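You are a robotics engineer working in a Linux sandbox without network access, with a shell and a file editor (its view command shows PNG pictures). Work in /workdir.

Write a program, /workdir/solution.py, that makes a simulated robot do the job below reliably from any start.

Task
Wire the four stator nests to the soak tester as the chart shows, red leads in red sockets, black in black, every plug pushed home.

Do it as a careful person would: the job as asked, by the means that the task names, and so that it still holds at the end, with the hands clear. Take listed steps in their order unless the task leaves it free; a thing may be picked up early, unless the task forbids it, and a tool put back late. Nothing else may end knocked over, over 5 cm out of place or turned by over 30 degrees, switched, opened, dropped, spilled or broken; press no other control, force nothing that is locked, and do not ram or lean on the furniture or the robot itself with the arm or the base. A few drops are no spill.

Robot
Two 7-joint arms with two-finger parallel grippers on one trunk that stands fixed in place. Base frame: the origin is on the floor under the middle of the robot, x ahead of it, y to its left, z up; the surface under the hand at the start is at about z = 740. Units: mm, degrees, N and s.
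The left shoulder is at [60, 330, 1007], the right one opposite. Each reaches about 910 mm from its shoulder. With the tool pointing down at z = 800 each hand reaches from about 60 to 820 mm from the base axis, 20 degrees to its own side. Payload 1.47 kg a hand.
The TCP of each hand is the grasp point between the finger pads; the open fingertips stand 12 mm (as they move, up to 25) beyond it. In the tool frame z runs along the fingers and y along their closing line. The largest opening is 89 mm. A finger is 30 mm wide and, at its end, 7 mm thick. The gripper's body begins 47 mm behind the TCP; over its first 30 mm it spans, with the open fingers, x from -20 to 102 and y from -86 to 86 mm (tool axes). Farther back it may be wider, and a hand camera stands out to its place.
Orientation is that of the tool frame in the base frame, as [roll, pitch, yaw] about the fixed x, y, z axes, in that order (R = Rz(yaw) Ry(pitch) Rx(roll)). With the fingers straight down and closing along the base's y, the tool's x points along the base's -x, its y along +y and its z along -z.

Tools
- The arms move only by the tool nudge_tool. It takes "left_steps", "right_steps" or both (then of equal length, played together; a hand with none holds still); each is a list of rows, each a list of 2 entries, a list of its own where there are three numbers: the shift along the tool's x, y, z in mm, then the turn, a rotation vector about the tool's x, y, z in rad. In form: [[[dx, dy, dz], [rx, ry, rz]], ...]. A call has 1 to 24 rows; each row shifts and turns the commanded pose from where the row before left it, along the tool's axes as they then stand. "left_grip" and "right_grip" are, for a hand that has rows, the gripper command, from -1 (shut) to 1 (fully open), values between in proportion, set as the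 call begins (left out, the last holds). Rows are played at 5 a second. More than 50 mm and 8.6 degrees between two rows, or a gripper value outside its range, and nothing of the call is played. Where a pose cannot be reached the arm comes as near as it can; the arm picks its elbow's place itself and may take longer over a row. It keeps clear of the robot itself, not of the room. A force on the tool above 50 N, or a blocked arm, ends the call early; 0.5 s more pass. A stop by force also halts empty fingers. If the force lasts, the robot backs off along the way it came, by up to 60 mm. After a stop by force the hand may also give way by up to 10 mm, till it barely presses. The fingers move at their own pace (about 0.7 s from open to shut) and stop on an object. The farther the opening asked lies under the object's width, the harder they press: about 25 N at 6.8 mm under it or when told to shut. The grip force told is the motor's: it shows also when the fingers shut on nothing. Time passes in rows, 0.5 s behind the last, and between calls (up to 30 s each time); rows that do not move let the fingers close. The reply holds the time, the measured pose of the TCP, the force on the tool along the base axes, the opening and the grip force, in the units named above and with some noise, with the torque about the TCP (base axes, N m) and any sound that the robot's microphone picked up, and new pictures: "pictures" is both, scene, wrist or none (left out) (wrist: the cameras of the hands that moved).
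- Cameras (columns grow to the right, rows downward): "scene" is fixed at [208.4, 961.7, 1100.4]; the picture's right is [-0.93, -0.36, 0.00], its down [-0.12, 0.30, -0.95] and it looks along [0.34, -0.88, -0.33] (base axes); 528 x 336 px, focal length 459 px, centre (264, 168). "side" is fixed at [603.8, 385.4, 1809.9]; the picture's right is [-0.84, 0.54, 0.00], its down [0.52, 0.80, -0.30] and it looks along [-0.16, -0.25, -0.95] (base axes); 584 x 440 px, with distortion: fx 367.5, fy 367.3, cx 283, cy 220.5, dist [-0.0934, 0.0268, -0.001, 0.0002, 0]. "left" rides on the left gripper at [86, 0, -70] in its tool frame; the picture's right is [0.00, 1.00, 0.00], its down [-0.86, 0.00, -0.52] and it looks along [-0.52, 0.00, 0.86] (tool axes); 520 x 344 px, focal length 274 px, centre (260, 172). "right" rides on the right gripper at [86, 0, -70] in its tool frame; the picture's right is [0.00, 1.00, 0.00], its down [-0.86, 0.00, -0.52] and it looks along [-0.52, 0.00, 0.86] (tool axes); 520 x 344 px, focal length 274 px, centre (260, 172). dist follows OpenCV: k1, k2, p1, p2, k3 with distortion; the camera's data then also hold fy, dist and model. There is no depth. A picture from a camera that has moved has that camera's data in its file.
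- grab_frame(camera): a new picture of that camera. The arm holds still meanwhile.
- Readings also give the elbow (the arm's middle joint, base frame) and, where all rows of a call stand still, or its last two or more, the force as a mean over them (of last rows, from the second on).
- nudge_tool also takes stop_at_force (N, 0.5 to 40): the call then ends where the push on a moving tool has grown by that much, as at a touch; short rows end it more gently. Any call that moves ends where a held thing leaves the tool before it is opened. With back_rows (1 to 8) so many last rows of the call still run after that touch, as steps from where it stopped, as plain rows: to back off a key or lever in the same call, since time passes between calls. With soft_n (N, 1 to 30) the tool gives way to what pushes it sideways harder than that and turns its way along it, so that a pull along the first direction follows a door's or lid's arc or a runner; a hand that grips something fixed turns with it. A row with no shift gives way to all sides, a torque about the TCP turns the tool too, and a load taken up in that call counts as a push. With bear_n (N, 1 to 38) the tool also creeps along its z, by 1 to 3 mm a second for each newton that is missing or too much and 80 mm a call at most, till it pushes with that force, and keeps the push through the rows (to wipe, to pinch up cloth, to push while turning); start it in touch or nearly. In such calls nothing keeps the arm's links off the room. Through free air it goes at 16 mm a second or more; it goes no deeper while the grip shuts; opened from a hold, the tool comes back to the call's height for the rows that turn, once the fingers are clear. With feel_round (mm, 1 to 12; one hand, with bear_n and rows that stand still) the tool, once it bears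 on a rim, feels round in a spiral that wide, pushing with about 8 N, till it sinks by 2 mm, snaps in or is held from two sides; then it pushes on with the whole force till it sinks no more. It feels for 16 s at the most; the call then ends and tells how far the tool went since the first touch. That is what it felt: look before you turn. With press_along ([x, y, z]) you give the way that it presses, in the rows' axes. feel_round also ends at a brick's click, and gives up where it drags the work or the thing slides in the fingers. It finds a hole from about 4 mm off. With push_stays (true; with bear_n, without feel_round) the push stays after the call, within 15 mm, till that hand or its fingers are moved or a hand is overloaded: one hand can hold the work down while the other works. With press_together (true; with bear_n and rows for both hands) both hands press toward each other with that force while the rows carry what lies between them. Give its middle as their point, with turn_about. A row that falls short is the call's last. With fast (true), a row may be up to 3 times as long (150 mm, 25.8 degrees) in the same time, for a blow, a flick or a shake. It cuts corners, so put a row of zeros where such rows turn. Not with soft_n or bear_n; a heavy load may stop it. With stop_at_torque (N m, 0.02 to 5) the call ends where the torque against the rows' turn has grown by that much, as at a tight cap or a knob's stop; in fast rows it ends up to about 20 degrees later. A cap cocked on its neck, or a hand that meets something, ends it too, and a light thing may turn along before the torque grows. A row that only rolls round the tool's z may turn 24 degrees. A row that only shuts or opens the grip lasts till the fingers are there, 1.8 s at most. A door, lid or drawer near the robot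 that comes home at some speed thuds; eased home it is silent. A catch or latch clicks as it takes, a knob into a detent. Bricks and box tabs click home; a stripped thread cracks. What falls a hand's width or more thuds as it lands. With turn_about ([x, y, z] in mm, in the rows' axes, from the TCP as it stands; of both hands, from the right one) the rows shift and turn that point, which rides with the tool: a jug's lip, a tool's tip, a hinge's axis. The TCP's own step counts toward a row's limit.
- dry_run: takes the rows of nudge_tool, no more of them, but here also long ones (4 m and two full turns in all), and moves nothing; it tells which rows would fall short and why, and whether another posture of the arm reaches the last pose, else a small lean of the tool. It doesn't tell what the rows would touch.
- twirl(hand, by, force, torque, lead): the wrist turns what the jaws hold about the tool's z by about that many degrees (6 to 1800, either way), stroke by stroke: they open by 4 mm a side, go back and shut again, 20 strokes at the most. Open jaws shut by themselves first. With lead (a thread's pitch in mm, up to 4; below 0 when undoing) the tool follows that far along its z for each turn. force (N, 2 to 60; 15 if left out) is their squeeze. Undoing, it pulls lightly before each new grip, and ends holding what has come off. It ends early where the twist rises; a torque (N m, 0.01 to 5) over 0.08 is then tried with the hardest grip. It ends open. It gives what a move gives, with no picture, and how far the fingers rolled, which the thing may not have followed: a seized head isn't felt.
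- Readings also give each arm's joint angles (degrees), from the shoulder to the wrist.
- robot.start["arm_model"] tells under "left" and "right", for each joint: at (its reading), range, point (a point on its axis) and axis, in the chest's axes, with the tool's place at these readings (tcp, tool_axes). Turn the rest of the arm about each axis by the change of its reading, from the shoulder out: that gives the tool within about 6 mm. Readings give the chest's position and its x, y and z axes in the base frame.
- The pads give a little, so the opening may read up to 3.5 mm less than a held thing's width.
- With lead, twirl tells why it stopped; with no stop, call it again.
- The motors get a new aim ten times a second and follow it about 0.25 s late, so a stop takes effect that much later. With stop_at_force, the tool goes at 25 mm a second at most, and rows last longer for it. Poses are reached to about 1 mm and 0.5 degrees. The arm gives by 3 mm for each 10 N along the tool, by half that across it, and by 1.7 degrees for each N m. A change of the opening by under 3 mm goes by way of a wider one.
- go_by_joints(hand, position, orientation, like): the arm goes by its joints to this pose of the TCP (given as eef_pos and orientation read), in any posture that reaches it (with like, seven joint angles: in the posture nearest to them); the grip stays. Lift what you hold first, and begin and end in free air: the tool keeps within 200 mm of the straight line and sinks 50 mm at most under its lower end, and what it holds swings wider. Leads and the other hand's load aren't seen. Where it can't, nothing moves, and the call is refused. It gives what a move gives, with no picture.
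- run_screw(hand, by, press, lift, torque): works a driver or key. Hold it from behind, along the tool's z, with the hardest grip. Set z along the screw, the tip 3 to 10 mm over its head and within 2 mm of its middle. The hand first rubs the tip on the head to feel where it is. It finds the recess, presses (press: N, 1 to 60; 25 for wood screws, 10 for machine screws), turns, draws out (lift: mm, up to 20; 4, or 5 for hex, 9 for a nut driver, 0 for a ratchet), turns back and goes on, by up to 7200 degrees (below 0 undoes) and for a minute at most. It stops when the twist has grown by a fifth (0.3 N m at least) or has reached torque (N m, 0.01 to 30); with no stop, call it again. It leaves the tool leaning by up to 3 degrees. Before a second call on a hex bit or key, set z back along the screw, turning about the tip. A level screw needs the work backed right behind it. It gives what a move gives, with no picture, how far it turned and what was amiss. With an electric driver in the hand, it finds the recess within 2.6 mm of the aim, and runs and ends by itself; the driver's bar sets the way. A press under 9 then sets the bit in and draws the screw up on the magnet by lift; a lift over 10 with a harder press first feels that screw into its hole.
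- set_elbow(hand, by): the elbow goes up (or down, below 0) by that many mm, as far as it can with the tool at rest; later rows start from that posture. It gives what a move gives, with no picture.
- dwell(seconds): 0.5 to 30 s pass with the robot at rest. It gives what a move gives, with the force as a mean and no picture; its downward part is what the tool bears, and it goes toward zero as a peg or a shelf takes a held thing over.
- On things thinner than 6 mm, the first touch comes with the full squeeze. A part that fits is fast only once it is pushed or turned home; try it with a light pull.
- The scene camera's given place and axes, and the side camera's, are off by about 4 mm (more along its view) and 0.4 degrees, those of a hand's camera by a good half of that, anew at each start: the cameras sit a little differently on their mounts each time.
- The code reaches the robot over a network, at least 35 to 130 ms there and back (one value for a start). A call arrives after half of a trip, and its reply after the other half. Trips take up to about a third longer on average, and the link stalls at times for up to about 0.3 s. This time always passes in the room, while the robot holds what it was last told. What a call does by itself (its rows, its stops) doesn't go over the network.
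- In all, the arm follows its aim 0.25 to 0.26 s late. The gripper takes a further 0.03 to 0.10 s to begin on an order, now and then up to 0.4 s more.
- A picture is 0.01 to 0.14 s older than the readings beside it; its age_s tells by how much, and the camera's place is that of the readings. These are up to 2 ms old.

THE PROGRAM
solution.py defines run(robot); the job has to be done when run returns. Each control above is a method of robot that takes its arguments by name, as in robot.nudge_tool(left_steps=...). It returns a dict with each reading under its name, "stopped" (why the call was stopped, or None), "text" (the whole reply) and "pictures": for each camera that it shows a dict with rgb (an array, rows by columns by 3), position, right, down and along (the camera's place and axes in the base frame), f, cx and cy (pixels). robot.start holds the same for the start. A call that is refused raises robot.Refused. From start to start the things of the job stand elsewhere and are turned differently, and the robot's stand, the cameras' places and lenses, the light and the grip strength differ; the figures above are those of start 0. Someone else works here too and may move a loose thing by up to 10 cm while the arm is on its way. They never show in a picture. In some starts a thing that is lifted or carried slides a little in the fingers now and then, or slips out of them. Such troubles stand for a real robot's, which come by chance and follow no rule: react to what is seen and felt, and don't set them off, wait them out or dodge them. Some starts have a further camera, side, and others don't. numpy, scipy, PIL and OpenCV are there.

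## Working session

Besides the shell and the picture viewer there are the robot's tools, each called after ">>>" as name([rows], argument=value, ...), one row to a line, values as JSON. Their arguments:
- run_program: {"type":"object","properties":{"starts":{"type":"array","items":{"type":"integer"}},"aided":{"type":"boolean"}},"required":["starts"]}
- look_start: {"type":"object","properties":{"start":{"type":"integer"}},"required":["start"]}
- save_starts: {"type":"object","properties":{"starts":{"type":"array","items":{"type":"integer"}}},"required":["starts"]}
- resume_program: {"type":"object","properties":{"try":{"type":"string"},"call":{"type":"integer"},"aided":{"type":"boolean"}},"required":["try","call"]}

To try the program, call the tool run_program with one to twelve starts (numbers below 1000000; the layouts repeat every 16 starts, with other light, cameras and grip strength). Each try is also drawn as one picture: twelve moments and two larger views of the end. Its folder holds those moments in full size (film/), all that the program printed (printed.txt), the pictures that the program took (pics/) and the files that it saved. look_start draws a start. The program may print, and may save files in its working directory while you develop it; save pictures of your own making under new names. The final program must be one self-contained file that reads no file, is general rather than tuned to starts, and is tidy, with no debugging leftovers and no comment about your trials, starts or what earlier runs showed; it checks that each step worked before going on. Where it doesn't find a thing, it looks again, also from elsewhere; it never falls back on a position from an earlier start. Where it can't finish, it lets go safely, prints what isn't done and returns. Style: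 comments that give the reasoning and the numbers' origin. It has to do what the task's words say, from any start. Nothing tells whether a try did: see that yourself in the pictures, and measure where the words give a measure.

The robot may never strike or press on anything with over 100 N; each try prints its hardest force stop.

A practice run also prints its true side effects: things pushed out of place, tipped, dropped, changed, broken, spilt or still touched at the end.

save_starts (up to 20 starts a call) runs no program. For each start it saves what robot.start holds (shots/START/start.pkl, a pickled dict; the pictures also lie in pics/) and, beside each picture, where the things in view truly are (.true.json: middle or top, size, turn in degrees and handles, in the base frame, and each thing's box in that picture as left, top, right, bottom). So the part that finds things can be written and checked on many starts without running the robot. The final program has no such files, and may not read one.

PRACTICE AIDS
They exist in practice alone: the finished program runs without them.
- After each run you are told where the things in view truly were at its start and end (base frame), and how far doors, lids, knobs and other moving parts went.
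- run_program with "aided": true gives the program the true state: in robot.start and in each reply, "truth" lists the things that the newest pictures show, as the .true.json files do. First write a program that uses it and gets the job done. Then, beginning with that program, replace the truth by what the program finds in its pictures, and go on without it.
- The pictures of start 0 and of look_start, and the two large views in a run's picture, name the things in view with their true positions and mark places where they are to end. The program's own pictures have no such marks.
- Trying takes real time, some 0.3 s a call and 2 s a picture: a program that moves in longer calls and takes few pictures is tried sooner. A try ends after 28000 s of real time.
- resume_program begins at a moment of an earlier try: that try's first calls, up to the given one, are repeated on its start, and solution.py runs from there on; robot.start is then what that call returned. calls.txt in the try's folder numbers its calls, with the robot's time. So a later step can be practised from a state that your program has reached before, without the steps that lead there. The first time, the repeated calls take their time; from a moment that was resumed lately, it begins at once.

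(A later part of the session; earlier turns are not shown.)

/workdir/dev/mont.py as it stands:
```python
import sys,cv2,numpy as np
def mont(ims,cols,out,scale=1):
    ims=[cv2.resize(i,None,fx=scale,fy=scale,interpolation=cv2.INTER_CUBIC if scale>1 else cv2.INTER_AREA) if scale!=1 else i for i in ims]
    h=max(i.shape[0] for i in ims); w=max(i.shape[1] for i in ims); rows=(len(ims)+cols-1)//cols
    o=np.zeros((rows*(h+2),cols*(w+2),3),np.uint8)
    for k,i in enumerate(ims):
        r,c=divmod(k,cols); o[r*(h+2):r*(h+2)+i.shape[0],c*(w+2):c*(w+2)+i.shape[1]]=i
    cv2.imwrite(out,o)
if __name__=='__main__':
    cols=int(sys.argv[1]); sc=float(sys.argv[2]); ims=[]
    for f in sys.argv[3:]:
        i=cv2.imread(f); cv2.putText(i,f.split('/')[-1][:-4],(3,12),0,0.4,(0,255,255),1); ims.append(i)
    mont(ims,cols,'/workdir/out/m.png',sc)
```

```bash
cd /workdir && cat src/d_scene.py && cat src/b_bench.py src/c_chart.py
```

```text
# ---------------------------------------------------------- what is around

RED, BLACK, METAL = 0, 1, 2   # the first two are also the parity of their sockets' columns


def table_blue(view):
    """The bench mat's blueness in this picture, whatever the camera's colour cast."""
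    blue = blueness(view.rgb)[view.clear > 0]
    return max(float(np.percentile(blue, 80)), 0.12)


def plug_stands(view, place, colour):
    """In a slanting view of a socket, from the colour where the barrel's top would be:
    1 for a plug, -1 for none, 0 where fingers or cords leave it open."""
    across = unit(np.cross(place - view.placed()[0], UP))
    rgb, seen = view.at(place + np.arange(20, 27)[:, None, None] * UP + np.arange(-4, 5)[:, None] * across)
    box, _ = view.at(place + 15 * np.array([heading(a) for a in range(0, 360, 15)]))
    red = redness(rgb) > 0.5
    lead = red | (rgb[..., 1] < 0.8 * np.percentile(box[:, 1], 65))
    own = red if colour == RED else lead & ~red
    return int(seen.all()) * (int(own.mean() > 0.8) - int(lead.mean() < 0.6 and own.mean() < 0.35))


class Ground:
    """Heights over the bench: the boxes, whatever else stands there, and the plugs put in."""

    def __init__(self, bench):
        self.bench = bench
        self.grid = Grid.around(bench.middle, np.array([480, 820]), 4.0)
        self.fixed = bench.heights(self.grid.xy)
        self.things = np.zeros(self.grid.shape)
        self.table = np.ones(self.grid.shape, bool)
        self.standing = set()   # (row, column) of the sockets that hold a plug
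        self._update()

    def _update(self):
        self.heights = np.maximum(self.fixed, self.things)
        for socket in self.standing:
            near = np.linalg.norm(self.grid.xy - self.bench.sockets[socket][:2], axis=2) < PLUG_RADIUS + 1
            self.heights[near] = BOX_HEIGHT + BARREL + RELIEF
        arches = self.heights + 25 * (self.heights == BOX_HEIGHT + BARREL + RELIEF)   # a cord rises from its plug
        self.grown = {margin: cv2.dilate(heights, disc(margin // 4))
                      for margin, heights in ((4, self.heights), (8, self.heights), (16, arches))}

    def note(self, socket, filled):
        (self.standing.add if filled else self.standing.discard)(socket)
        self._update()

    def carve(self, views):
        """Whatever hides the blue mat in all views is a thing; it ends, at the most,
        at the height where a line of sight passes over it and meets the mat."""
        mats = [(blueness(v.rgb) > 0.55 * table_blue(v)).astype(np.float32) for v in views]
        sure = [cv2.erode(mat, disc(1)) for mat in mats]

        def free(points, masks):
            looks = [view.at(points, mask) for view, mask in zip(views, masks)]
            return np.any([(value > 0.9) & seen for value, seen in looks], axis=0)

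        mat = free(self.grid.points(self.bench.floor), mats).astype(np.uint8)
        outline = cv2.convexHull(cv2.findNonZero(cv2.morphologyEx(mat, cv2.MORPH_OPEN, disc(3))))
        self.table = cv2.fillConvexPoly(np.zeros_like(mat), outline, 1) > 0
        ahead, left = self.bench.local(self.grid.xy)
        boxes = (np.abs(left) < self.bench.end + 50) & (np.abs(ahead - 38) < 170)
        hidden = cv2.morphologyEx((self.table & (mat == 0) & ~boxes).astype(np.uint8), cv2.MORPH_OPEN, disc(1))
        hidden = ndimage.binary_fill_holes(hidden).astype(np.uint8)
        hidden = cv2.morphologyEx(hidden, cv2.MORPH_OPEN, disc(5)) > 0   # leads make no patch 44 across
        hidden = cv2.dilate(hidden.astype(np.uint8), disc(3)).astype(bool) & (mat == 0) & ~boxes | hidden
        self.things = np.zeros(self.grid.shape)
        for height in range(10, 360, 10):
            self.things[hidden] = height
            if height >= 190:   # only the chart behind the nests is taken to be taller
                hidden &= ahead > self.bench.row + 140
            if hidden.any():
                hidden[hidden] = ~free(self.grid.points(self.bench.floor + height)[hidden], sure)
        self._update()

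    def room(self, points, margin):
        """Height of the points over what is under them or within the margin beside."""
        index = np.rint((points[..., :2] - self.grid.low) / self.grid.cell).astype(int)
        index = np.clip(index, 0, np.array(self.grid.shape) - 1)
        return points[..., 2] - self.bench.floor - self.grown[margin][index[..., 0], index[..., 1]]

    def shade(self, view, grid):
        """Cells of a grid on the bench that something hides from the view."""
        xy, eye = grid.xy[::3, ::3], view.placed()[0] - self.bench.floor * UP
        hidden = np.zeros(xy.shape[:2], bool)
        for level in (8, 18, 29, 40, 54, 67, 81, 120, 160):
            share = min((level - PLUG_RADIUS) / (eye[2] - PLUG_RADIUS), 1)
            hidden |= self.grid.sample(self.heights, xy + share * (eye[:2] - xy), order=0) > level
        return np.kron(hidden, np.ones((3, 3), bool))[:grid.shape[0], :grid.shape[1]]


class Plug:
    """A lying plug: the middle of its barrel and the heading of its pin."""

    def __init__(self, colour, middle, yaw):
        self.colour, self.middle, self.yaw = colour, np.asarray(middle), wrap(yaw)
        self.score = 0.0                        # how well the pictures show it
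        self.partner, self.cord = None, None    # the lead's other plug, and the way there

    def point(self, along, across=0.0):
        along, across = np.asarray(along)[..., None], np.asarray(across)[..., None]
        return self.middle + along * heading(self.yaw) + across * heading(self.yaw + 90)

    def matches(self, other, distance, angle):
        return np.linalg.norm(self.middle - other.middle) < distance and abs(wrap(self.yaw - other.yaw)) < angle

    def overlaps(self, other):
        apart = other.middle - self.middle
        return abs(apart @ heading(self.yaw)) < 24 and abs(apart @ heading(self.yaw + 90)) < 9


def plug_pattern():
    """Places (along, across) round a barrel's middle, and two sets of weights for its colour.
    The first counts it where only a barrel reaches and on the cord, and against it all round
    those; the second tells how lopsided the barrel is, as a bare cord would fill one side."""
    along, across = np.mgrid[-42:43, -12:13].astype(float)
    side = np.abs(across)
    barrel, tail, pin = np.abs(along) < 14, along < -14, (along > 14) & (along < 26)
    rim = barrel & (side > 2) & (side < 6)
    parts = ((rim, 0.75),
             (barrel & (side > 7), -0.4),
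             (tail & (side < 2), 0.25),
             (tail & (along > -30) & (side > 3) & (side < 8), -0.3),
             (pin & (side > 2) & (side < 8), -0.3),
             ((along > 29) & (side < 4), -0.25))
    weights = sum(weight * part / part.sum() for part, weight in parts)
    return along, across, np.stack([weights, 0.75 * rim * np.sign(across) / rim.sum()])


class Survey:
    """Maps, from above, of how much each millimetre looks like a red or a black lead."""

    ALONG, ACROSS, WEIGHTS = plug_pattern()

    def __init__(self, ground, views, middle, half):
        self.ground, self.views = ground, views
        self.grid = grid = Grid.around(middle, np.asarray(half), 1.0)
        self.level = ground.bench.floor + PLUG_RADIUS
        taken = ((ground.things > 0) | (ground.fixed > 0) | ~ground.table).astype(np.uint8)
        self.open = ground.grid.sample(cv2.dilate(taken, disc(1)), grid.xy, order=0) == 0
        maps, seen = map(np.array, zip(*[self._look(view) for view in views]))
        near = np.array([np.linalg.norm(grid.points(self.level) - view.placed()[0], axis=2) ** -2
                         for view in views]) * seen
        self.seen = seen.any(0)
        self.mean = ((maps * near[:, None]).sum(0) / (near.sum(0) + 1e-12)).astype(np.float32)
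        self.most = maps.max(0)
        self.leads = np.maximum(self.mean[RED], self.mean[BLACK])

    def _look(self, view):
        rgb, seen = view.at(self.grid.points(self.level))
        seen &= self.open & ~self.ground.shade(view, self.grid)
        usual = np.median(rgb[seen], axis=0) if seen.any() else 0
        around = cv2.medianBlur(np.where(seen[..., None], rgb, usual).astype(np.uint8), 41).astype(np.float32)
        light = rgb[..., 2] / (around[..., 2] + 1)
        tint = blueness(rgb) / np.maximum(blueness(around), 0.4 * table_blue(view))
        black = ramp(light, 1.1, 0.85) * ramp(tint, 0.8, 0.35)   # shadows are as dark, but stay blue
        red = redness(rgb) * ramp(-blueness(rgb), 0.0, 0.3)
        fringe = cv2.dilate(red, disc(2))   # red and blue blur into a dark grey
        metal = ramp(rgb[..., 1] / (around[..., 1] + 1), 1.15, 1.7) * (1 - red)
        return np.stack([red, black * (1 - fringe), metal]) * seen, seen

    def _score(self, pose, colour):
        plug = Plug(colour, [*pose[:2], self.level], pose[2])
        values = self.grid.sample(self.mean[colour], plug.point(self.ALONG, self.ACROSS))
        match, lopsided = (self.WEIGHTS * values).sum((1, 2))
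        return match - abs(lopsided)

    def _glint(self, plug):
        """Of the bare pin: it tells a plug's front from its back, and a plug from a shadow."""
        points = plug.point(np.arange(16, 27)[:, None], np.arange(-2, 3))
        return self.grid.sample(self.mean[METAL], points).max(1).mean()

    def plugs(self, colour, least=0.5):
        """The plugs of a colour, best first: sought every 2 mm and 15 degrees, then fitted."""
        coarse = cv2.blur(self.mean[colour], (3, 3))[::2, ::2]
        offsets = 2.0 * np.moveaxis(np.indices((45, 45)) - 22, 0, -1)
        yaws, scores = np.arange(-180.0, 180.0, 15.0), []
        for yaw in yaws:
            index = [offsets @ heading(yaw)[:2] - self.ALONG[0, 0], offsets @ heading(yaw + 90)[:2] - self.ACROSS[0, 0]]
            match, lopsided = (cv2.filter2D(coarse, -1, 4 * ndimage.map_coordinates(w, index, order=1))
                               for w in self.WEIGHTS)
            scores.append(match - np.abs(lopsided))
        scores = np.array(scores)
        best, found = scores.max(0), []
        for i, j in zip(*np.nonzero((best > least - 0.15) & (best == ndimage.maximum_filter(best, 5)))):
            first = np.append(self.grid.xy[2 * i, 2 * j], yaws[scores[:, i, j].argmax()])
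            simplex = first + np.vstack([np.zeros(3), np.diag([1.5, 1.5, 6.0])])
            fit = minimize(lambda pose: -self._score(pose, colour), first, method="Nelder-Mead",
                           options=dict(initial_simplex=simplex, xatol=0.1, fatol=1))
            for pose in (fit.x, fit.x + [0, 0, 180]):
                plug = Plug(colour, [*pose[:2], self.level], pose[2])
                plug.score = 0.75 * self._score(pose, colour) + 0.25 * self._glint(plug)
                found.append(plug)
        plugs = []
        for plug in sorted(found, key=lambda p: -p.score):
            if plug.score > least and not any(p.overlaps(plug) for p in plugs):
                plugs.append(plug)
        return plugs

    def busy(self, *gone):
        """How much of leads, or of anything but mat, lies round each place once these plugs and their cords are gone.
        A cord through the place counts 1, a plug on it 3; from 45 away they count an eighth of that."""
        others = np.maximum(ramp(self.leads, 0.15, 0.7), 0.4 * ~self.open).astype(np.float32)
        lines = [line for p in gone if p for line in (p.point([-BARREL, BARREL])[:, :2], p.cord)]
        cells = [np.rint((line - self.grid.low)[:, ::-1]).astype(np.int32) for line in lines if line is not None]
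        return 13 * cv2.GaussianBlur(cv2.polylines(others, cells, False, 0, 17), (0, 0), 22)

    def follow(self, plug, ends):
        """Follow a plug's cord, keeping the 400 likeliest ways at each step of 4 mm.
        For each end (point, heading of the cord or None, least length) this gives
        the mean evidence along the best way there, and that way."""
        own, other = self.most[plug.colour], self.most[1 - plug.colour]
        # What is hidden, or crossed by the other colour, speaks neither for nor against.
        own = cv2.GaussianBlur(ramp(own, 0.1, 0.7), (0, 0), 1.0)
        evidence = np.maximum(own, 0.45 * np.maximum(cv2.dilate(other, disc(2)), ~self.seen))
        bends = np.radians([0, -5, 5, -11, 11, -20, 20, -32, 32])
        ways = plug.point(-BARREL / 2 - RELIEF)[None, None, :2]
        angle, total = np.radians([plug.yaw + 180]), np.zeros(1)
        best = [(0.0, None)] * len(ends)
        for step in range(1, int((CORD + 60) / 4)):
            parent = np.repeat(np.arange(len(ways)), len(bends))
            angle = (angle[:, None] + bends).ravel()
            place = ways[parent, -1] + 4 * np.c_[np.cos(angle), np.sin(angle)]
            total = (total[:, None] - 1.5 * bends ** 2).ravel() + self.grid.sample(evidence, place, outside=0.45)
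            order = np.argsort(-total)
            state = np.rint(np.c_[place / 3, wrap(np.degrees(angle)) / 12][order]).astype(int) @ [1, 1 << 12, 1 << 24]
            keep = order[np.sort(np.unique(state, return_index=True)[1])[:400]]
            ways = np.concatenate([ways[parent[keep]], place[keep, None]], axis=1)
            angle, total = angle[keep], total[keep]
            for n, (end, yaw, length) in enumerate(ends):
                there = np.linalg.norm(ways[:, -1] - end[:2], axis=1) < 8
                if yaw is not None:
                    there &= np.cos(angle - np.radians(yaw)) > 0.7
                if 4 * step >= length and there.any() and total[there][0] / step > best[n][0]:
                    best[n] = (total[there][0] / step, ways[there][0])
        return best


# ------------------------------------------------------------ the two boxes

def redness(rgb):
    """0 to 1; by chroma, so that shade and exposure do not matter."""
    r, g, b = np.moveaxis(rgb, -1, 0)
    return np.clip(((r - np.maximum(g, b)) / (r + g + b + 20) + 0.02) / 0.2, 0, 1)


def blueness(rgb):
    r, g, b = np.moveaxis(rgb, -1, 0)
    return (b - r) / (r + g + b + 10)


def socket_lattice(x, y, z, yaw, gap=ROW_GAP, slip=0.0, pitch=PAIR_PITCH, width=PAIR_WIDTH):
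    """Sockets [row, column]: row 0 is the tester's, 1 the nests'; columns run
    from the robot's left (1 and A) to its right, red in the even ones."""
    column = np.arange(8)
    along = (1.5 - column // 2) * pitch + (0.5 - column % 2) * width
    return np.array([[x, y, z] + row * gap * heading(yaw) + (along[:, None] + row * slip) * heading(yaw + 90)
                     for row in (-0.5, 0.5)])


def find_lattice(views):
    """Rough (x, y, yaw) of the sockets' middle from the red discs, or None."""
    grid = Grid([250, -500], [950, 500], 1.0)
    looks = [view.at(grid.points(BENCH_Z + BOX_HEIGHT)) for view in views]
    radius = np.hypot(*(np.indices((31, 31)) - 15))
    middle, surround = radius < 8, (radius > 12) & (radius < 15)
    pattern = middle / middle.sum() - 2 * surround / surround.sum()
    score = np.max([cv2.filter2D(redness(rgb) * seen, -1, pattern) for rgb, seen in looks], axis=0)
    spots = grid.xy[(score > 0.45) & (score == ndimage.maximum_filter(score, 15))]
    best = (6.5, None)   # seven of the eight red sockets rule out a shift by one pair
    for spot, yaw in itertools.product(spots, np.arange(-20.0, 20.1, 1.0)):
        model = socket_lattice(0, 0, 0, yaw)[:, ::2, :2].reshape(-1, 2)
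        for anchor in model:
            off = np.linalg.norm((model - anchor + spot)[:, None] - spots, axis=2).min(1)
            votes = (off < 9).sum() - np.minimum(off, 9).sum() / 200
            if votes > best[0]:
                best = (votes, (*(spot - anchor), yaw))
    return best[1]


def socket_pixel(view, guess, search):
    """Pixel of the socket's middle, from its white ring, or None if that is not whole."""
    grid = Grid.around(guess, 12 + search, 1 / 3)
    rgb, seen = view.at(grid.points(guess[2]))
    radius = np.hypot(*(np.indices((73, 73)) - 36)) / 3
    pattern = np.where(radius < SOCKET_RADIUS - 1, -1.0, radius < SOCKET_RADIUS + 0.5).astype(np.float32)
    _, match, _, (j, i) = cv2.minMaxLoc(cv2.matchTemplate(rgb[..., 1].copy(), pattern, cv2.TM_CCOEFF_NORMED))
    if match < 0.3:
        return None
    middle = np.append(grid.xy[i + 36, j + 36], guess[2])
    spokes = np.array([heading(a) for a in np.arange(0, 360, 7.5)])
    radii = SOCKET_RADIUS + np.arange(-2.5, 2.5, 0.1)
    terms = np.c_[spokes[:, :2], np.ones(48), spokes[:, 0] * spokes[:, 1], spokes[:, 0] ** 2 - 0.5]
    for _ in range(2):   # fit an ellipse to the steepest rise of green on each spoke
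        rgb, seen = view.at(middle + spokes[:, None] * radii[:, None])
        rise = ndimage.gaussian_filter1d(rgb[..., 1], 4, axis=1, order=1, mode="nearest")
        weight = np.maximum(rise - 0.5 * rise.max(1, keepdims=True), 0)
        if not seen.all() or (weight.sum(1) <= 0).any():
            return None
        edge = weight @ radii / weight.sum(1)
        fit = np.linalg.lstsq(terms, edge, rcond=None)[0]
        middle[:2] += fit[:2]
    return view.project(middle) if np.std(edge - terms @ fit) < 0.25 else None


def adjust(hands, views, lattice):
    """Fit the lattice and both cameras' mounts to the sockets in all views."""
    usual = np.array([ROW_GAP, 0.0, PAIR_PITCH, PAIR_WIDTH])
    for search in (9, 4):
        sockets = socket_lattice(*lattice).reshape(-1, 3)
        seen = []
        for number, view in views:
            found = {i: socket_pixel(view, s, search) for i, s in enumerate(sockets)}
            found = {i: pixel for i, pixel in found.items() if pixel is not None}
            if len(found) >= 2:
                seen.append((number, view, list(found), np.array(list(found.values()))))
        if any(sum(s[0] == number for s in seen) < 3 for number in range(len(hands))):
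            raise Trouble("the sockets are seen in too few pictures")

        def residuals(x):
            model, errors = socket_lattice(*x[:8]).reshape(-1, 3), x[8:].reshape(-1, 6)
            misses = [(view.project(model[which], errors[number]) - pixels).ravel()
                      for number, view, which, pixels in seen]
            # Weak priors: the mounts are off by about 2.5 mm and 0.3 degrees.
            priors = [(errors / np.repeat([5.0, 0.01], 3)).ravel(), (x[4:8] - usual) / 5]
            return np.concatenate(misses + priors)

        first = np.concatenate([lattice] + [hand.camera_error for hand in hands])
        fit = least_squares(residuals, first, loss="soft_l1", f_scale=0.7, x_scale="jac")
        lattice = fit.x[:8]
        for hand, error in zip(hands, fit.x[8:].reshape(-1, 6)):
            hand.camera_error[:] = error
    if np.median(np.abs(fit.fun)) > 0.8:
        raise Trouble("the pictures of the sockets do not agree")
    return lattice


class Bench:
    """The two boxes, with axes along them: ahead from the tester to the nests, and left."""

    def __init__(self, lattice):
        self.sockets = socket_lattice(*lattice)
        self.middle = np.array(lattice[:3])
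        self.top, self.floor = lattice[2], lattice[2] - BOX_HEIGHT
        self.ahead, self.left = heading(lattice[3]), heading(lattice[3] + 90)
        self.row = lattice[4] / 2                        # from the middle to either row
        self.end = 1.5 * lattice[6] + lattice[7] / 2     # ... and to the outer sockets

    def point(self, ahead, left, height=0.0):
        """A place given from the sockets' middle, its height from the bench."""
        return self.middle + ahead * self.ahead + left * self.left + (height - BOX_HEIGHT) * UP

    def local(self, points):
        d = np.asarray(points)[..., :2] - self.middle[:2]
        return d @ self.ahead[:2], d @ self.left[:2]

    def heights(self, points):
        """Of the boxes, their bolt lugs and the stators over the bench, as measured in pictures."""
        ahead, left = self.local(points)
        tester, nests, out = ahead + self.row, ahead - self.row, np.abs(left) - self.end
        lugs = (out < 47) & ((np.abs(tester + 20) < 14) | (np.abs(nests - 61) < 14))
        boxes = (out < 25) & (((tester > -67) & (tester < 27)) | ((nests > -20) & (nests < 143)))
        stators = (out < 25) & (np.hypot(nests - 86, left % PAIR_PITCH - PAIR_PITCH / 2) < 47)
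        return np.select([stators, boxes, lugs], [BOX_HEIGHT + 52, BOX_HEIGHT, 9.0], 0.0)


# ---------------------------------------------------------------- the chart

def read_chart(view):
    """The tester's port (0 to 3) for each of the nests A to D, or None.
    The chart joins an upper row of red dots, A to D, to a lower one, 1 to 4, by red lines."""
    red = redness(view.rgb).astype(np.float32)
    thick = cv2.morphologyEx((red > 0.5).astype(np.uint8) * view.clear, cv2.MORPH_OPEN, disc(2))
    _, _, boxes, middles = cv2.connectedComponentsWithStats(thick)
    green = view.rgb[..., 1].astype(np.uint8)
    paper = cv2.medianBlur(green, 25) > 0.6 * np.percentile(green, 90)
    dots = np.array([m for (_, _, w, h, _), m in zip(boxes[1:], middles[1:])
                     if max(w, h) < 20 and paper[int(m[1]), int(m[0])]])
    if len(dots) != 8:
        return None
    rays = np.array([view.ray(dot) for dot in dots])
    order = np.argsort(-rays[:, 2] / rays[:, 0])
    nests, ports = (dots[row[np.argsort(-rays[row, 1] / rays[row, 0])]] for row in (order[:4], order[4:]))
    # A line is some 2 px wide and paler than a dot; black lines cross it here and there.
    tint = cv2.dilate(red - np.median(red), disc(1))
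    share = np.linspace(0.1, 0.9, 60)[:, None]
    drawn = np.array([[np.mean(ndimage.map_coordinates(tint, (a + share * (b - a)).T[::-1], order=1) > 0.15)
                       for b in ports] for a in nests])
    rows, columns = linear_sum_assignment(-drawn)
    chosen = drawn[rows, columns]
    drawn[rows, columns] = 0
    return columns.tolist() if chosen.min() > max(0.6, drawn.max() + 0.15) else None
```

```bash
cd /workdir && cat dev/off.py dev/pp.py dev/vm.py; ls dev runs | head -150; tail -80 solution.py
```

```text
import sys,glob,pickle,time; sys.path.insert(0,'/workdir/dev')
exec(''.join(open(f).read() for f in sorted(glob.glob('/workdir/src/*.py'))),globals())
from mont import mont
class _R:
    def __init__(s,n=0): s.start=pickle.load(open(f'/workdir/shots/{n}/start.pkl','rb'))
def mkhands(n=0):
    link=Link(_R(n)); return [Hand(link,'left'),Hand(link,'right')]
def mkview(d):
    v=View.__new__(View); v.__dict__.update(d); return v
def bgr(a): return np.clip(a,0,255).astype(np.uint8)[...,::-1].copy()
def top(a): return a[::-1,::-1].copy()
np.set_printoptions(suppress=True,precision=2,linewidth=200)
def loadviews(run):
    D=pickle.load(open(f'/workdir/runs/{run}/views.pkl','rb'))
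    return {k:(mkview(v) if isinstance(v,dict) else [(n,mkview(w)) for n,w in v] if k=='cal' else v) for k,v in D.items()}
def drawsurvey(S,plugs=(),maps=None):
    m=S.mean if maps is None else maps
    im=np.dstack([m[1]*255,m[1]*255,np.maximum(m[0],m[1])*255]); im[~S.seen]=(70,40,0)
    im=np.ascontiguousarray(im.astype(np.uint8)); px=lambda p:tuple(int(round(q)) for q in ((p[:2]-S.grid.low)/S.grid.cell)[::-1])
    for p in plugs:
        cv2.arrowedLine(im,px(p.middle),px(p.point(30)),(0,255,0),1)
        if p.cord is not None:
            for q in p.cord: cv2.circle(im,px(q),0,(0,255,0),-1)
    im=top(im); H,W=im.shape[:2]
    for n,p in enumerate(plugs):
        x,y=px(p.point(35)); cv2.putText(im,f'{n}:{p.score:.2f}',(W-x,H-y),0,0.4,(0,255,255),1)
    return im
def say(*a): print(*[(np.round(x,1).tolist() if isinstance(x,np.ndarray) else x) for x in a])
def lv(run,n):
    d=pickle.load(open(f'/workdir/runs/{run}/v{n:04d}.pkl','rb')); d['rgb']=d['rgb'].astype(np.float32); return mkview(d)
def vns(run): return sorted(int(f[-8:-4]) for f in glob.glob(f'/workdir/runs/{run}/v[0-9]*.pkl'))
def sns(run): return sorted(int(f[-8:-4]) for f in glob.glob(f'/workdir/runs/{run}/s[0-9]*.pkl'))
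def state(run,n):
    n=max(k for k in sns(run) if k<=n); st=pickle.load(open(f'/workdir/runs/{run}/s{n:04d}.pkl','rb'))
    b=Bench.__new__(Bench); b.__dict__.update(st['bench']); g=Ground(b); g.things=st['things'].astype(float); g.table=st['table']; g.standing=st['standing']; g._update()
    class R: start=st['now']
    h=Hand(Link(R),st['hand']); h.camera_error[:]=st['err']; h.can_follow=lambda w:True
    s=Side(h,g,st['links']); s.begun=st.get('begun',st.get('open')); s.laid=st.get('laid'); s.resting=[Plug(*p) for p in st['resting']]; s.n=n; s.st=st
    return s
import sys,re
# compact print of a run's printed.txt; -q: only the unusual lines; optional call range
q='-q' in sys.argv; A=[a for a in sys.argv[1:] if a!='-q']
runs=[a for a in A if not a.isdigit()]; R=[int(a) for a in A if a.isdigit()] or [0,99999]
for run in runs:
    lines=[]; cur=['',False]; lines.append(cur)
    def new(t,odd=False):
        global cur; cur=[t,odd]; lines.append(cur)
    def add(t,odd=False): cur[0]+=t; cur[1]|=odd
    for l in open(f'/workdir/runs/{run}/say.txt' if __import__('os').path.exists(f'/workdir/runs/{run}/say.txt') else f'/workdir/runs/{run}/printed.txt'):
        l=l.rstrip().replace('np.float64','').replace('.0,',',').replace('.0]',']').replace('60.0','60').replace('the commanded pose is now the measured one','').replace(', ',',')
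        m=re.match(r'\[(\d+) (\d+)\] (\S+)(.*)',l)
        if not m:
            if not l.startswith((' ','left hand:','right hand:','TRUTH','the chart says A to 2,B to 4,C to 1,D to 3')): new(l[:160],True)
            continue
        n,t,k,r=m.groups()
        if not R[0]<=int(n)<=R[1]: continue
        v=[float(x) for x in re.findall(r'-?\d[\d.]*',r)]
        if k=='close':
            if abs(v[0])+abs(v[1])>5 or abs(v[3])>8 or v[4]<0.6: add(' close'+r,True)
        elif k=='touch':
            if abs(v[0])>1.5: add(' touch'+r,True)
        elif k=='slip': add(' s%g'%v[0]+('(c%g)'%v[1] if v[1]<1.0 else '')+('/%g'%v[2] if abs(v[2]-12.3)>0.7 else ''),abs(v[0])>5 or v[1]<1.0 or cur[0].count(' s')>2)
        elif k in('TAKE','FETCH'): new(f'{n} {k}'+r.replace(' 60 0 ',' ').replace(' cl 0.0 ',' ').removesuffix(' cl 0.0')[:150]+getattr(sys,'_l','')); sys._l=''
        elif k in('TROUBLE','PULL','!!'): new(f'{n} {k}'+r[:170],True)
        elif k=='loose':
            if r.count('(')!=1: new(f'{n} loose'+r,True)
            else: sys._l=' d%d/%d'%(v[0],v[1])
        elif k=='SPREAD': add(' SP'+r.split(' top')[0])
        elif k=='CARRY': add(' >'+r[:-2].replace('.0','').replace(' psi',''))
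        elif k=='feel': add(f' f{n}'+r.replace('True','ok').rstrip(),'True' not in r or max(abs(v[0]),abs(v[1]))>2.5 or v[2]<-18)
        elif k=='votes':
            if (('True' in r) and sum(v[2:])<2) or (('False' in r) and sum(v[2:])>-1): new(f'{n} votes'+r,('True' in r)==(sum(v[2:])<1))
        elif k!='look': add(f' {k}'+r,True)
    print('==',run); print('\n'.join(t for t,odd in lines if t and (odd or not q)))
import sys,glob,pickle,cv2,numpy as np; sys.path.insert(0,'/workdir/dev')
from mont import mont
# vm.py run cols scale n1 n2 ... (nearest saved view at or before n; a:b ranges; 'end')
run,cols,sc=sys.argv[1],int(sys.argv[2]),float(sys.argv[3]); fs=sorted(glob.glob(f'/workdir/runs/{run}/v0*.pkl')+glob.glob(f'/workdir/runs/{run}/v1*.pkl')); ns=[int(f[-8:-4]) for f in fs]; ims=[]
for a in sys.argv[4:]:
    if a=='end': ims.append(cv2.imread(f'/workdir/runs/{run}/end.png')); continue
    sel=[n for n in ns if int(a.split(':')[0])<=n<=int(a.split(':')[1])] if ':' in a else [max(n for n in ns if n<=int(a))]
    for n in sel:
        i=pickle.load(open(fs[ns.index(n)],'rb'))['rgb'][...,::-1].copy(); cv2.putText(i,str(n),(3,16),0,0.6,(0,255,255),2); ims.append(i)
mont(ims,cols,'/workdir/out/m.png',sc)
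dev:
build.sh
dbg.py
e1.py
e2.py
e3.py
e4.py
e5.py
e6.py
e7.py
geo.py
kin.py
lib0.py
mont.py
off.py
pp.py
rec.py
sheet.py
t1.py
t10.py
t11.py
t12.py
t13.py
t14.py
t15.py
t16.py
t17.py
t18.py
t19.py
t2.py
t20.py
t21.py
t3.py
t4.py
t5.py
t6.py
t7.py
t8.py
t9.py
t_ba.py
vm.py
zoom.py

runs:
002_start0
003_start0
004_start0
005_start0
006_start0
007_start0
007_start1
007_start10
007_start14
007_start7
007_start9
008_start1
008_start14
008_start7
008_start9
009_start7
009_start9
010_start0
011_start7
012_start7
012_start9
013_start1
013_start9
014_start1
014_start9
015_start18
015_start19
015_start20
015_start21
016_start16
016_start22
016_start23
016_start24
016_start26
016_start27
016_start28
016_start29
016_start30
016_start31
017_start27
018_start27
_look=Hand.look
def _l(self):
    v=_look(self); v.n=_S['n']; v.who=self.name; _pk.dump(_vd(v),open('v%04d.pkl'%_S['n'],'wb')); return v
Hand.look=_l
_hi=Hand.__init__
def _h(self,link,name):
    _hi(self,link,name); _S.setdefault('hands',{}).setdefault(name,self)
Hand.__init__=_h
_step=Side.step
def _s(self,*a):
    g=self.ground; b=g.bench; _S['bench']=b
    pl=lambda L:[(p.colour,p.middle,p.yaw) for p in L]
    st=dict(bench=b.__dict__,things=g.things.astype(np.int16),table=g.table,standing=set(g.standing),links=list(self.links),begun=self.begun,laid=self.laid,popped=self.hand.link.popped,hand=self.hand.name,err=self.hand.camera_error.copy(),errs={k:h.camera_error.copy() for k,h in _S['hands'].items()},resting=pl(self.resting),grasps=[(pl([q.plug])[0],q.lean,q.skew) for q in self.tried_grasps],stances=self.tried_stances,landings=self.tried_landings,now={k:v for k,v in self.hand.link.now.items() if k not in('pictures','truth')})
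    _pk.dump(st,open('s%04d.pkl'%_S['n'],'wb'))
    return _step(self,*a)
Side.step=_s
def _load(robot,run_,n):
    st=_pk.load(open('/workdir/runs/%s/s%04d.pkl'%(run_,n),'rb')); _S['n']=n
    link=Link(robot); link.now={**st['now'],**link.now}; _S['link']=link
    hs={k:Hand(link,k) for k in('left','right')}
    for k in hs: hs[k].camera_error[:]=st['errs'][k]
    b=Bench.__new__(Bench); b.__dict__.update(st['bench']); g=Ground(b); g.things=st['things'].astype(float); g.table=st['table']; g.standing=st['standing']; g._update()
    s=Side(hs[st['hand']],g,st['links']); s.begun=st['begun']; s.laid=st['laid']; s.tried_stances=st['stances']; s.tried_landings=st['landings']; s.resting=[Plug(*p) for p in st['resting']]; s.tried_grasps=[Grasp(Plug(*p),a,b) for p,a,b in st['grasps']]
    _S['bench']=b
    return s
_run=run
def run(robot):
    try:
        if RESUME: RESUME[2](_load(robot,*RESUME[:2]))
        else: _run(robot)
    finally:
        try:
            h=_S['hands']['left']; b=_S['bench']; h.park(); _S['hands']['right'].park()
            T=[]; ims=[]
            for y in (150,-20):
                v=h.look_from(b.point(-120,y,330),180,12); ims.append(v.rgb[::-1,::-1,::-1].astype(np.uint8)); T+=h.link.now.get('truth') or []
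            cv2.imwrite('end.png',np.hstack(ims))
            if T:
                P=[t for t in T if t['name'].endswith(' plug')]; out=''
                for r in (1,0):
                    for c in range(8):
                        q=[t for t in P if np.hypot(*(np.array(t['centre'][:2])-b.sockets[r,c][:2]))<5]
                        out+=' '+(q[0]['name'][0]+'%d'%(q[0]['centre'][2]-782) if q else '--')
                    out+=' |'
                print('TRUTH',out)
            h.park()
        except Exception as e: print('end',e)
        print('real %.0f s, cpu %.0f'%(_tm.time()-_S['t0'],_tm.process_time()-_S['cpu']))
class Done(BaseException): pass
def put_in(self,socket,yaw,sweep):
    hand,hold,hole=self.hand,self.hold,self.bench.sockets[socket]
    h=heading(yaw); l=heading(yaw+90)
    def rep():
        p,a=hand.pose; tip=p+a@hold.tip-hole; ax=a@hold.axis; F=hand.force
        return '(%.1f %.1f %.1f t%.1f F%.0f %.0f%s)'%(tip@h,tip@l,tip[2],np.degrees(ax@h),F@h,F[2],' SNAP'*hand.link.heard('snap')+' POP'*hand.link.heard('pop'))
    def z():
        hand.look(); T=[t for t in hand.link.now.get('truth') or [] if t['name'].endswith(' plug') and np.hypot(*(np.array(t['centre'][:2])-hole[:2]))<8]
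        return [(t['centre'],t['size']) for t in T][:1]
    def pose(tilt,height):
        b=turn(l,tilt)@hold.upright(yaw,hole)[1]; return hole+height*UP-b@hold.tip,b
    hand.move(pose(0,3))
    for tilt in (0,-4,4):
        hand.settle(pose(tilt,3),0.6)
        hand.play([hand.STILL]*3,bear_n=6,feel_round=5,press_along=hold.axis.tolist())
        s='T%d feel %s'%(tilt,rep())
        p,a=hand.pose; tip=p+a@hold.tip; aim=pose(tilt,0); aim=(aim[0]+(tip-hole)*[1,1,0],aim[1])
        for i in range(14):
            hand.move((np.append(aim[0][:2],hand.pose[0][2]-2),aim[1]))
            if i%2 or hand.link.heard('snap'): s+=rep()
            if hand.force[2]>20: break
        print(s,z())
        for i in range(6):
            hand.move((np.append(aim[0][:2],hand.pose[0][2]+7),aim[1]))
            if hand.link.heard('pop'): print('  ',rep())
            if hand.pose[0][2]>aim[0][2]+2: break
    raise Done
Worker.put_in=put_in
def run(robot):
    try: _load(robot,'016_start27',54).wire()
    except Done: pass
```

```bash
cd /workdir && cat runs/017_start27/printed.txt | head -40; echo; cat runs/018_start27/printed.txt | head -40; echo; grep -n "feel\|push" runs/016_start27/say.txt | head -30; sed -n 1,5p runs/018_start27/log.txt; grep -n "" runs/018_start27/log.txt | sed -n 30,75p
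```

```text
T0 tip 0.1 -0.5 2.8 tilt 0.0 -0.8 F -0.2 0.1 0.1  
  tip -3.3 -0.0 -1.9 tilt -0.8 -0.9 F 0.6 0.9 8.4  
  tip -4.2 -0.0 -2.0 tilt -1.0 -1.0 F -0.1 -0.6 10.8  
  tip -4.7 -0.0 -2.1 tilt -1.2 -1.0 F -0.4 -0.6 12.3  
  tip -5.7 0.1 -2.3 tilt -1.5 -1.1 F -0.4 -0.3 14.5  
  tip -7.0 0.7 -2.9 tilt -1.7 -1.1 F -1.6 1.0 15.8  
  tip -7.6 0.9 -3.4 tilt -1.9 -1.1 F -3.3 0.4 17.9  
  tip -7.6 0.5 -6.2 tilt -1.9 -1.1 F -3.8 0.7 16.7  
  tip -8.3 0.6 -7.9 tilt -1.9 -1.1 F -3.6 0.3 16.0  
  tip -8.1 1.2 -9.7 tilt -1.9 -1.1 F -3.9 -0.4 16.6  
  tip -8.1 1.1 -12.1 tilt -1.9 -1.2 F -4.8 -0.6 17.2  
out tip -1.2 -0.2 10.0 tilt 0.0 -0.8 F 0.1 -0.1 -1.1  
T-3 tip -0.8 0.3 3.3 tilt 3.0 -0.7 F -0.6 -0.7 -0.1  
  tip -0.4 0.2 -6.8 tilt 3.0 -0.7 F -0.9 0.0 -0.1  
  tip -0.7 0.1 -8.8 tilt 3.0 -0.7 F 0.5 -0.6 0.1  
  tip -0.4 0.1 -11.4 tilt 3.0 -0.7 F -0.3 -0.7 0.7  
  tip -0.6 0.3 -11.6 tilt 2.9 -0.7 F 1.6 0.4 3.2  
  tip -1.1 0.2 -13.6 tilt 2.8 -0.8 F 0.9 0.4 3.2  
  tip -1.2 0.2 -14.0 tilt 2.6 -0.8 F 0.9 0.7 5.0  
  tip -2.1 0.1 -14.7 tilt 2.5 -0.9 F 0.2 0.6 6.7  
  tip -3.5 0.1 -15.4 tilt 2.3 -0.9 F 0.5 -0.3 8.0  
  tip -3.9 0.2 -15.7 tilt 2.1 -0.9 F -0.1 1.1 9.7  
  tip -4.6 0.3 -16.2 tilt 1.9 -1.0 F -1.1 -0.2 11.3  
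out tip -2.0 0.3 10.1 tilt 3.0 -0.7 F 0.0 -0.2 0.2  

T0 feel (0.5 1.5 -12.6 t-1.1 F-1 6)(0.4 1.3 -15.1 t0.4 F-1 9 SNAP)(0.4 1.0 -16.3 t-0.0 F1 15)(-0.2 1.1 -16.7 t0.1 F5 22) [([555.0, 194.0, 782.0], [12.0, 12.0, 52.0])]
   (1.5 7.4 0.3 t-0.8 F-0 -1 POP)
T-4 feel (1.9 0.2 -11.4 t2.7 F-1 2)(1.8 0.4 -11.6 t3.7 F3 8)(1.6 0.4 -14.5 t3.9 F2 8)(1.6 0.2 -16.2 t4.0 F2 9 SNAP)(1.6 0.3 -16.3 t3.9 F5 15)(1.5 0.2 -16.5 t3.8 F6 19) [([555.0, 195.0, 782.0], [12.0, 12.0, 52.0])]
   (2.3 0.7 -2.0 t3.8 F-0 -1 POP)
T4 feel (0.4 0.5 -10.2 t-5.7 F-0 1)(0.1 0.2 -11.1 t-4.0 F3 8)(-0.6 0.2 -12.5 t-4.3 F1 11)(-1.1 0.1 -15.9 t-4.2 F-3 11 SNAP)(-1.0 0.2 -15.8 t-4.3 F-4 18)(-1.0 0.3 -15.9 t-4.3 F-7 24) [([553.0, 194.0, 783.0], [12.0, 12.0, 52.0])]
   (0.7 4.8 4.6 t-5.0 F0 1 POP)

7:[79 101] feel [-0.8, 0.4, -16.0] True 
14:[107 149] feel [-0.8, -0.1, -15.0] True 
21:[138 192] feel [1.2, -0.7, -10.9] False 
23:[143 198] push [2.6, -1.2, -5.3] False
32:[185 252] feel [-1.0, 0.4, -16.4] True 
39:[214 300] feel [-0.5, -0.4, -16.7] True 
48:[258 361] feel [-0.4, -0.8, -16.6] True 
55:[288 410] feel [-0.4, 0.1, -15.8] True 
62:[319 463] feel [-0.6, 0.7, -17.2] True sweep
69:[348 513] feel [-0.4, -0.0, -15.2] True 
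92:[407 586] feel [-0.1, 0.1, -15.9] True 
99:[435 633] feel [-0.2, 0.0, -16.4] True 
106:[466 680] feel [-0.8, 1.0, -16.2] True 
115:[509 748] feel [-1.0, -0.2, -16.1] True 
123:[546 795] feel [-0.2, 0.3, -15.8] True 
130:[578 847] feel [-0.2, 1.0, -14.7] True sweep
137:[609 892] feel [0.1, 1.2, -15.2] True 
144:[637 940] feel [-0.2, 1.1, -14.5] True 
55 dry ok
56 60.9 nudge l n=8 [609.1, 409.3, 956.3] [-179.9, -31.1, -90.3] F[-0.1, -0.4, 0.4] w28.5 J[-1, 26, -25, 88, 39, 84, -124] 
58 dry ok
59 63.1 nudge l n=6 [612.1, 569.8, 955.7] [-179.9, -31.1, -90.3] F[0.5, -0.1, 0.4] w28.5 J[-21, 46, -26, 57, 41, 102, -132] 
61 dry ok
30:89 122.9 nudge l n=2 [533.2, 190.3, 800.5] [179.9, 29.2, -170.1] F[6.7, 5.0, -4.8] w12.6 J[17, 14, -4, 136, -76, 11, -84] 
31:90 123.9 nudge l n=2 [532.4, 190.2, 801.6] [-179.9, 29.4, -169.8] F[5.8, 4.9, -14.7] w12.6 J[17, 14, -4, 136, -76, 11, -83] 
32:91 125.0 nudge l n=2 [533.7, 184.2, 816.8] [-179.6, 30.8, -170.6] F[0.2, 0.3, -0.9] w12.6 J[17, 11, -3, 137, -75, 12, -84] heard: pop
33:92 126.0 nudge l n=2 [535.3, 189.1, 824.2] [179.7, 30.1, -170.1] F[-0.1, 0.1, 0.0] w12.6 J[16, 10, -2, 138, -69, 13, -90] 
34:93 127.0 nudge l n=2 [537.1, 192.7, 820.8] [180.0, 25.9, -170.0] F[0.5, 0.5, -1.1] w12.6 J[13, 11, 1, 138, -54, 13, -105] 
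35:94 128.0 nudge l n=2 [537.9, 191.1, 820.8] [-180.0, 26.0, -170.0] F[0.2, 0.7, 0.0] w12.6 J[13, 11, 1, 137, -54, 13, -104] 
36:95 129.0 nudge l n=2 [538.5, 191.9, 821.7] [-180.0, 26.0, -170.0] F[0.3, 0.0, -0.7] w12.6 J[13, 11, 2, 137, -54, 13, -105] 
37:96 130.0 nudge l n=2 [537.9, 192.3, 820.8] [-180.0, 26.0, -170.0] F[0.3, -0.5, 0.0] w12.6 J[13, 11, 1, 137, -54, 13, -104] 
38:97 134.3 nudge l n=3 [534.9, 191.5, 806.2] [-179.3, 27.3, -169.2] F[0.6, 0.1, 1.5] w12.6 J[16, 13, -2, 137, -65, 11, -93] stopped in row 3 (left hand): it sank and bears again, or is held from two sides; the commanded pose is now the measured one
39:98 135.3 nudge l n=2 [536.0, 191.0, 806.4] [179.9, 26.1, -170.0] F[-2.8, 0.8, 4.8] w12.6 J[15, 13, -1, 137, -60, 12, -99] 
40:99 136.3 nudge l n=2 [535.9, 191.1, 806.3] [180.0, 26.3, -170.0] F[-2.9, 1.1, 8.3] w12.6 J[15, 13, -1, 137, -61, 12, -98] 
41:100 137.3 nudge l n=2 [536.5, 191.1, 805.5] [-180.0, 26.0, -170.0] F[-5.0, 1.3, 9.8] w12.6 J[14, 13, 0, 137, -60, 12, -99] 
42:101 138.3 nudge l n=2 [536.3, 191.2, 803.5] [180.0, 26.1, -170.0] F[-1.6, -0.5, 8.2] w12.6 J[15, 14, -1, 137, -61, 11, -98] 
43:102 139.3 nudge l n=2 [536.3, 191.5, 801.8] [-179.9, 26.0, -170.0] F[-2.2, 0.3, 8.8] w12.6 J[15, 14, -1, 136, -61, 11, -98] heard: snap
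44:103 140.3 nudge l n=2 [536.2, 191.4, 801.7] [-179.9, 26.1, -169.9] F[-5.3, 1.7, 15.1] w12.6 J[15, 14, -1, 136, -62, 11, -97] 
45:104 141.3 nudge l n=2 [536.2, 191.4, 801.6] [-179.9, 26.3, -169.9] F[-6.8, 2.3, 17.8] w12.6 J[15, 14, -2, 136, -62, 11, -96] 
46:105 142.3 nudge l n=2 [536.3, 191.2, 801.5] [179.8, 26.2, -169.8] F[-6.6, 2.0, 19.3] w12.6 J[15, 14, -1, 136, -62, 12, -96] 
47:106 143.3 nudge l n=2 [536.5, 191.5, 801.4] [180.0, 26.1, -170.1] F[-7.9, 2.4, 22.9] w12.6 J[15, 14, -1, 136, -62, 11, -97] 
48:108 144.4 nudge l n=2 [536.6, 191.5, 801.6] [180.0, 25.7, -170.1] F[-1.0, 1.3, 10.7] w12.6 J[14, 14, -1, 136, -60, 11, -99] 
49:109 145.4 nudge l n=2 [535.8, 191.6, 801.8] [179.9, 25.1, -170.3] F[5.6, 0.2, -1.1] w12.3 J[14, 14, 0, 137, -58, 12, -101] 
50:110 146.4 nudge l n=2 [534.2, 191.5, 803.9] [179.9, 25.6, -170.4] F[5.4, -1.9, -8.6] w12.5 J[14, 13, 0, 137, -59, 12, -100] 
51:111 147.5 nudge l n=2 [535.6, 190.7, 816.0] [-179.9, 26.2, -169.5] F[0.1, 0.6, -1.2] w12.5 J[14, 11, 1, 137, -57, 13, -101] heard: pop
52:112 148.5 nudge l n=2 [536.1, 192.0, 822.4] [-179.9, 26.1, -169.9] F[0.5, 0.0, 0.8] w12.5 J[13, 10, 2, 138, -55, 13, -104] 
53:113 149.5 nudge l n=2 [531.6, 190.8, 818.7] [179.9, 33.8, -170.2] F[-0.4, 0.3, 0.2] w12.5 J[20, 11, -5, 137, -86, 12, -73] 
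54:114 155.9 nudge l n=3 [529.9, 189.8, 804.3] [179.7, 35.7, -170.1] F[0.3, -0.5, 0.9] w12.5 J[20, 13, -5, 136, -97, 14, -61] stopped in row 3 (left hand): it sank and bears again, or is held from two sides; the commanded pose is now the measured one
55:115 156.9 nudge l n=2 [531.1, 190.6, 804.7] [-180.0, 34.3, -169.8] F[-2.9, 1.6, 7.4] w12.5 J[20, 13, -5, 136, -93, 13, -65] 
56:116 157.9 nudge l n=2 [531.4, 190.7, 804.1] [-179.9, 34.0, -170.2] F[-3.0, 1.0, 8.3] w12.5 J[20, 13, -5, 136, -93, 12, -66] 
57:117 158.9 nudge l n=2 [531.9, 190.2, 803.4] [179.7, 34.2, -169.7] F[-3.3, 3.0, 10.5] w12.5 J[20, 14, -5, 136, -92, 13, -66] 
58:118 159.9 nudge l n=2 [531.9, 190.6, 802.6] [180.0, 34.3, -170.0] F[-1.5, 3.4, 11.0] w12.5 J[20, 14, -5, 136, -94, 13, -64] 
59:119 160.9 nudge l n=2 [532.6, 190.7, 800.1] [180.0, 33.9, -170.2] F[3.1, 2.4, 8.3] w12.5 J[20, 14, -5, 135, -94, 12, -65] 
60:120 162.0 nudge l n=2 [532.4, 190.8, 799.3] [-179.9, 34.2, -169.8] F[3.0, 2.6, 10.7] w12.5 J[20, 14, -5, 135, -95, 12, -63] heard: snap
61:121 163.0 nudge l n=2 [532.3, 190.7, 799.3] [-179.9, 34.3, -169.8] F[2.0, 4.6, 14.1] w12.5 J[20, 14, -5, 135, -95, 12, -63] 
62:122 164.1 nudge l n=2 [532.3, 190.7, 799.3] [-179.9, 34.3, -169.8] F[3.1, 4.3, 18.1] w12.5 J[20, 14, -5, 135, -95, 12, -63] 
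63:123 165.1 nudge l n=2 [532.4, 190.7, 799.3] [179.9, 34.1, -169.9] F[4.9, 5.7, 19.4] w12.5 J[20, 14, -5, 135, -94, 13, -64] 
64:124 166.1 nudge l n=2 [532.3, 190.7, 799.2] [-179.9, 34.3, -169.9] F[6.0, 4.9, 23.9] w12.5 J[20, 14, -5, 135, -95, 12, -63] 
65:126 167.3 nudge l n=2 [531.4, 190.6, 799.1] [-179.9, 33.6, -170.3] F[9.7, 4.3, 8.7] w12.5 J[20, 14, -5, 136, -94, 12, -65] 
66:127 168.3 nudge l n=2 [529.5, 190.1, 799.3] [179.7, 33.3, -170.1] F[14.9, 3.2, -1.7] w12.0 J[20, 14, -5, 136, -92, 12, -67] 
67:128 169.3 nudge l n=2 [528.5, 190.1, 800.4] [179.9, 33.1, -170.1] F[12.9, 1.3, -11.5] w12.0 J[20, 13, -5, 136, -91, 12, -68] 
68:129 170.3 nudge l n=2 [526.5, 189.9, 803.5] [179.6, 33.2, -170.4] F[7.5, 1.3, -14.5] w12.0 J[20, 13, -5, 137, -90, 12, -69] 
69:130 171.5 nudge l n=2 [530.8, 186.2, 819.4] [-179.5, 35.0, -170.0] F[-0.3, -0.2, 0.6] w12.0 J[20, 11, -5, 137, -90, 13, -68] heard: pop
```

```bash
cd /workdir && grep -h "chart says" runs/*/printed.txt | sort | uniq -c; python3 - <<'E'
import cv2,glob,sys
sys.path.insert(0,'dev')
from mont import mont
fs=sorted(glob.glob('runs/01[56]_start*/end.png'))
ims=[]
for f in fs[:12]:
    i=cv2.imread(f); i=i[:, 520:] if 0 else i
    cv2.putText(i,f.split('/')[1],(5,20),0,0.7,(0,255,255),2); ims.append(i)
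mont(ims,2,'out/m.png',0.85)
E
grep -h sweep runs/01[56]_start*/say.txt | wc -l; for r in runs/01[56]_start*; do echo $r $(grep -B3 "sweep" $r/say.txt | grep -o "CARRY [a-z]* .\|feel.*sweep" | tr '\n' ' ' | sed 's/CARRY//g; s/feel//g; s/sweep//g' | cut -c1-300); done
```

```text
     20 the chart says A to 2, B to 4, C to 1, D to 3
63
runs/015_start18 black B [0.4, 0.9, -14.2] True
runs/015_start19
runs/015_start20 black A [-0.5, -0.6, -15.6] True black B [0.1, 0.5, -14.8] True red 4 [-0.3, 0.8, -14.7] True
runs/015_start21 red B [0.1, 0.8, -16.3] True
runs/016_start16 black B [1.1, -0.9, -13.4] False black B [0.4, -1.1, -13.5] False black 4 [-0.2, 0.0, -15.0] True black B [-0.5, 0.5, -14.6] False black B [-0.7, 0.9, -14.7] False black 4 [-0.8, 0.7, -14.8] True black B [-0.9, 1.1, -12.8] False black B [-2.0, -2.1, -14.2] False black 4 [1.
runs/016_start22 black A [-2.0, 5.3, -7.8] False red 4 [0.1, 0.1, -16.1] True black A [0.1, -0.1, -15.3] True
runs/016_start23 red D [-0.8, 0.9, -16.3] True black B [0.1, -0.0, -15.6] True
runs/016_start24 red B [-0.7, 0.6, -15.2] True black B [0.4, 0.9, -11.7] False black B [-0.3, 0.3, -15.1] True black D [-0.2, -0.4, -15.1] True
runs/016_start26 black B [1.4, 0.4, -13.6] True red B [0.1, 0.7, -15.2] True
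runs/016_start27 red A [-0.6, 0.7, -17.2] True red B [-0.2, 1.0, -14.7] True
runs/016_start28 black B [-0.1, 0.2, -15.2] True
runs/016_start29 black B [-0.6, 0.9, -15.2] True
runs/016_start30 black B [-0.4, 1.0, -12.5] False black B [0.3, 0.7, -15.0] True
runs/016_start31 black B [0.2, -0.0, -13.9] True
```

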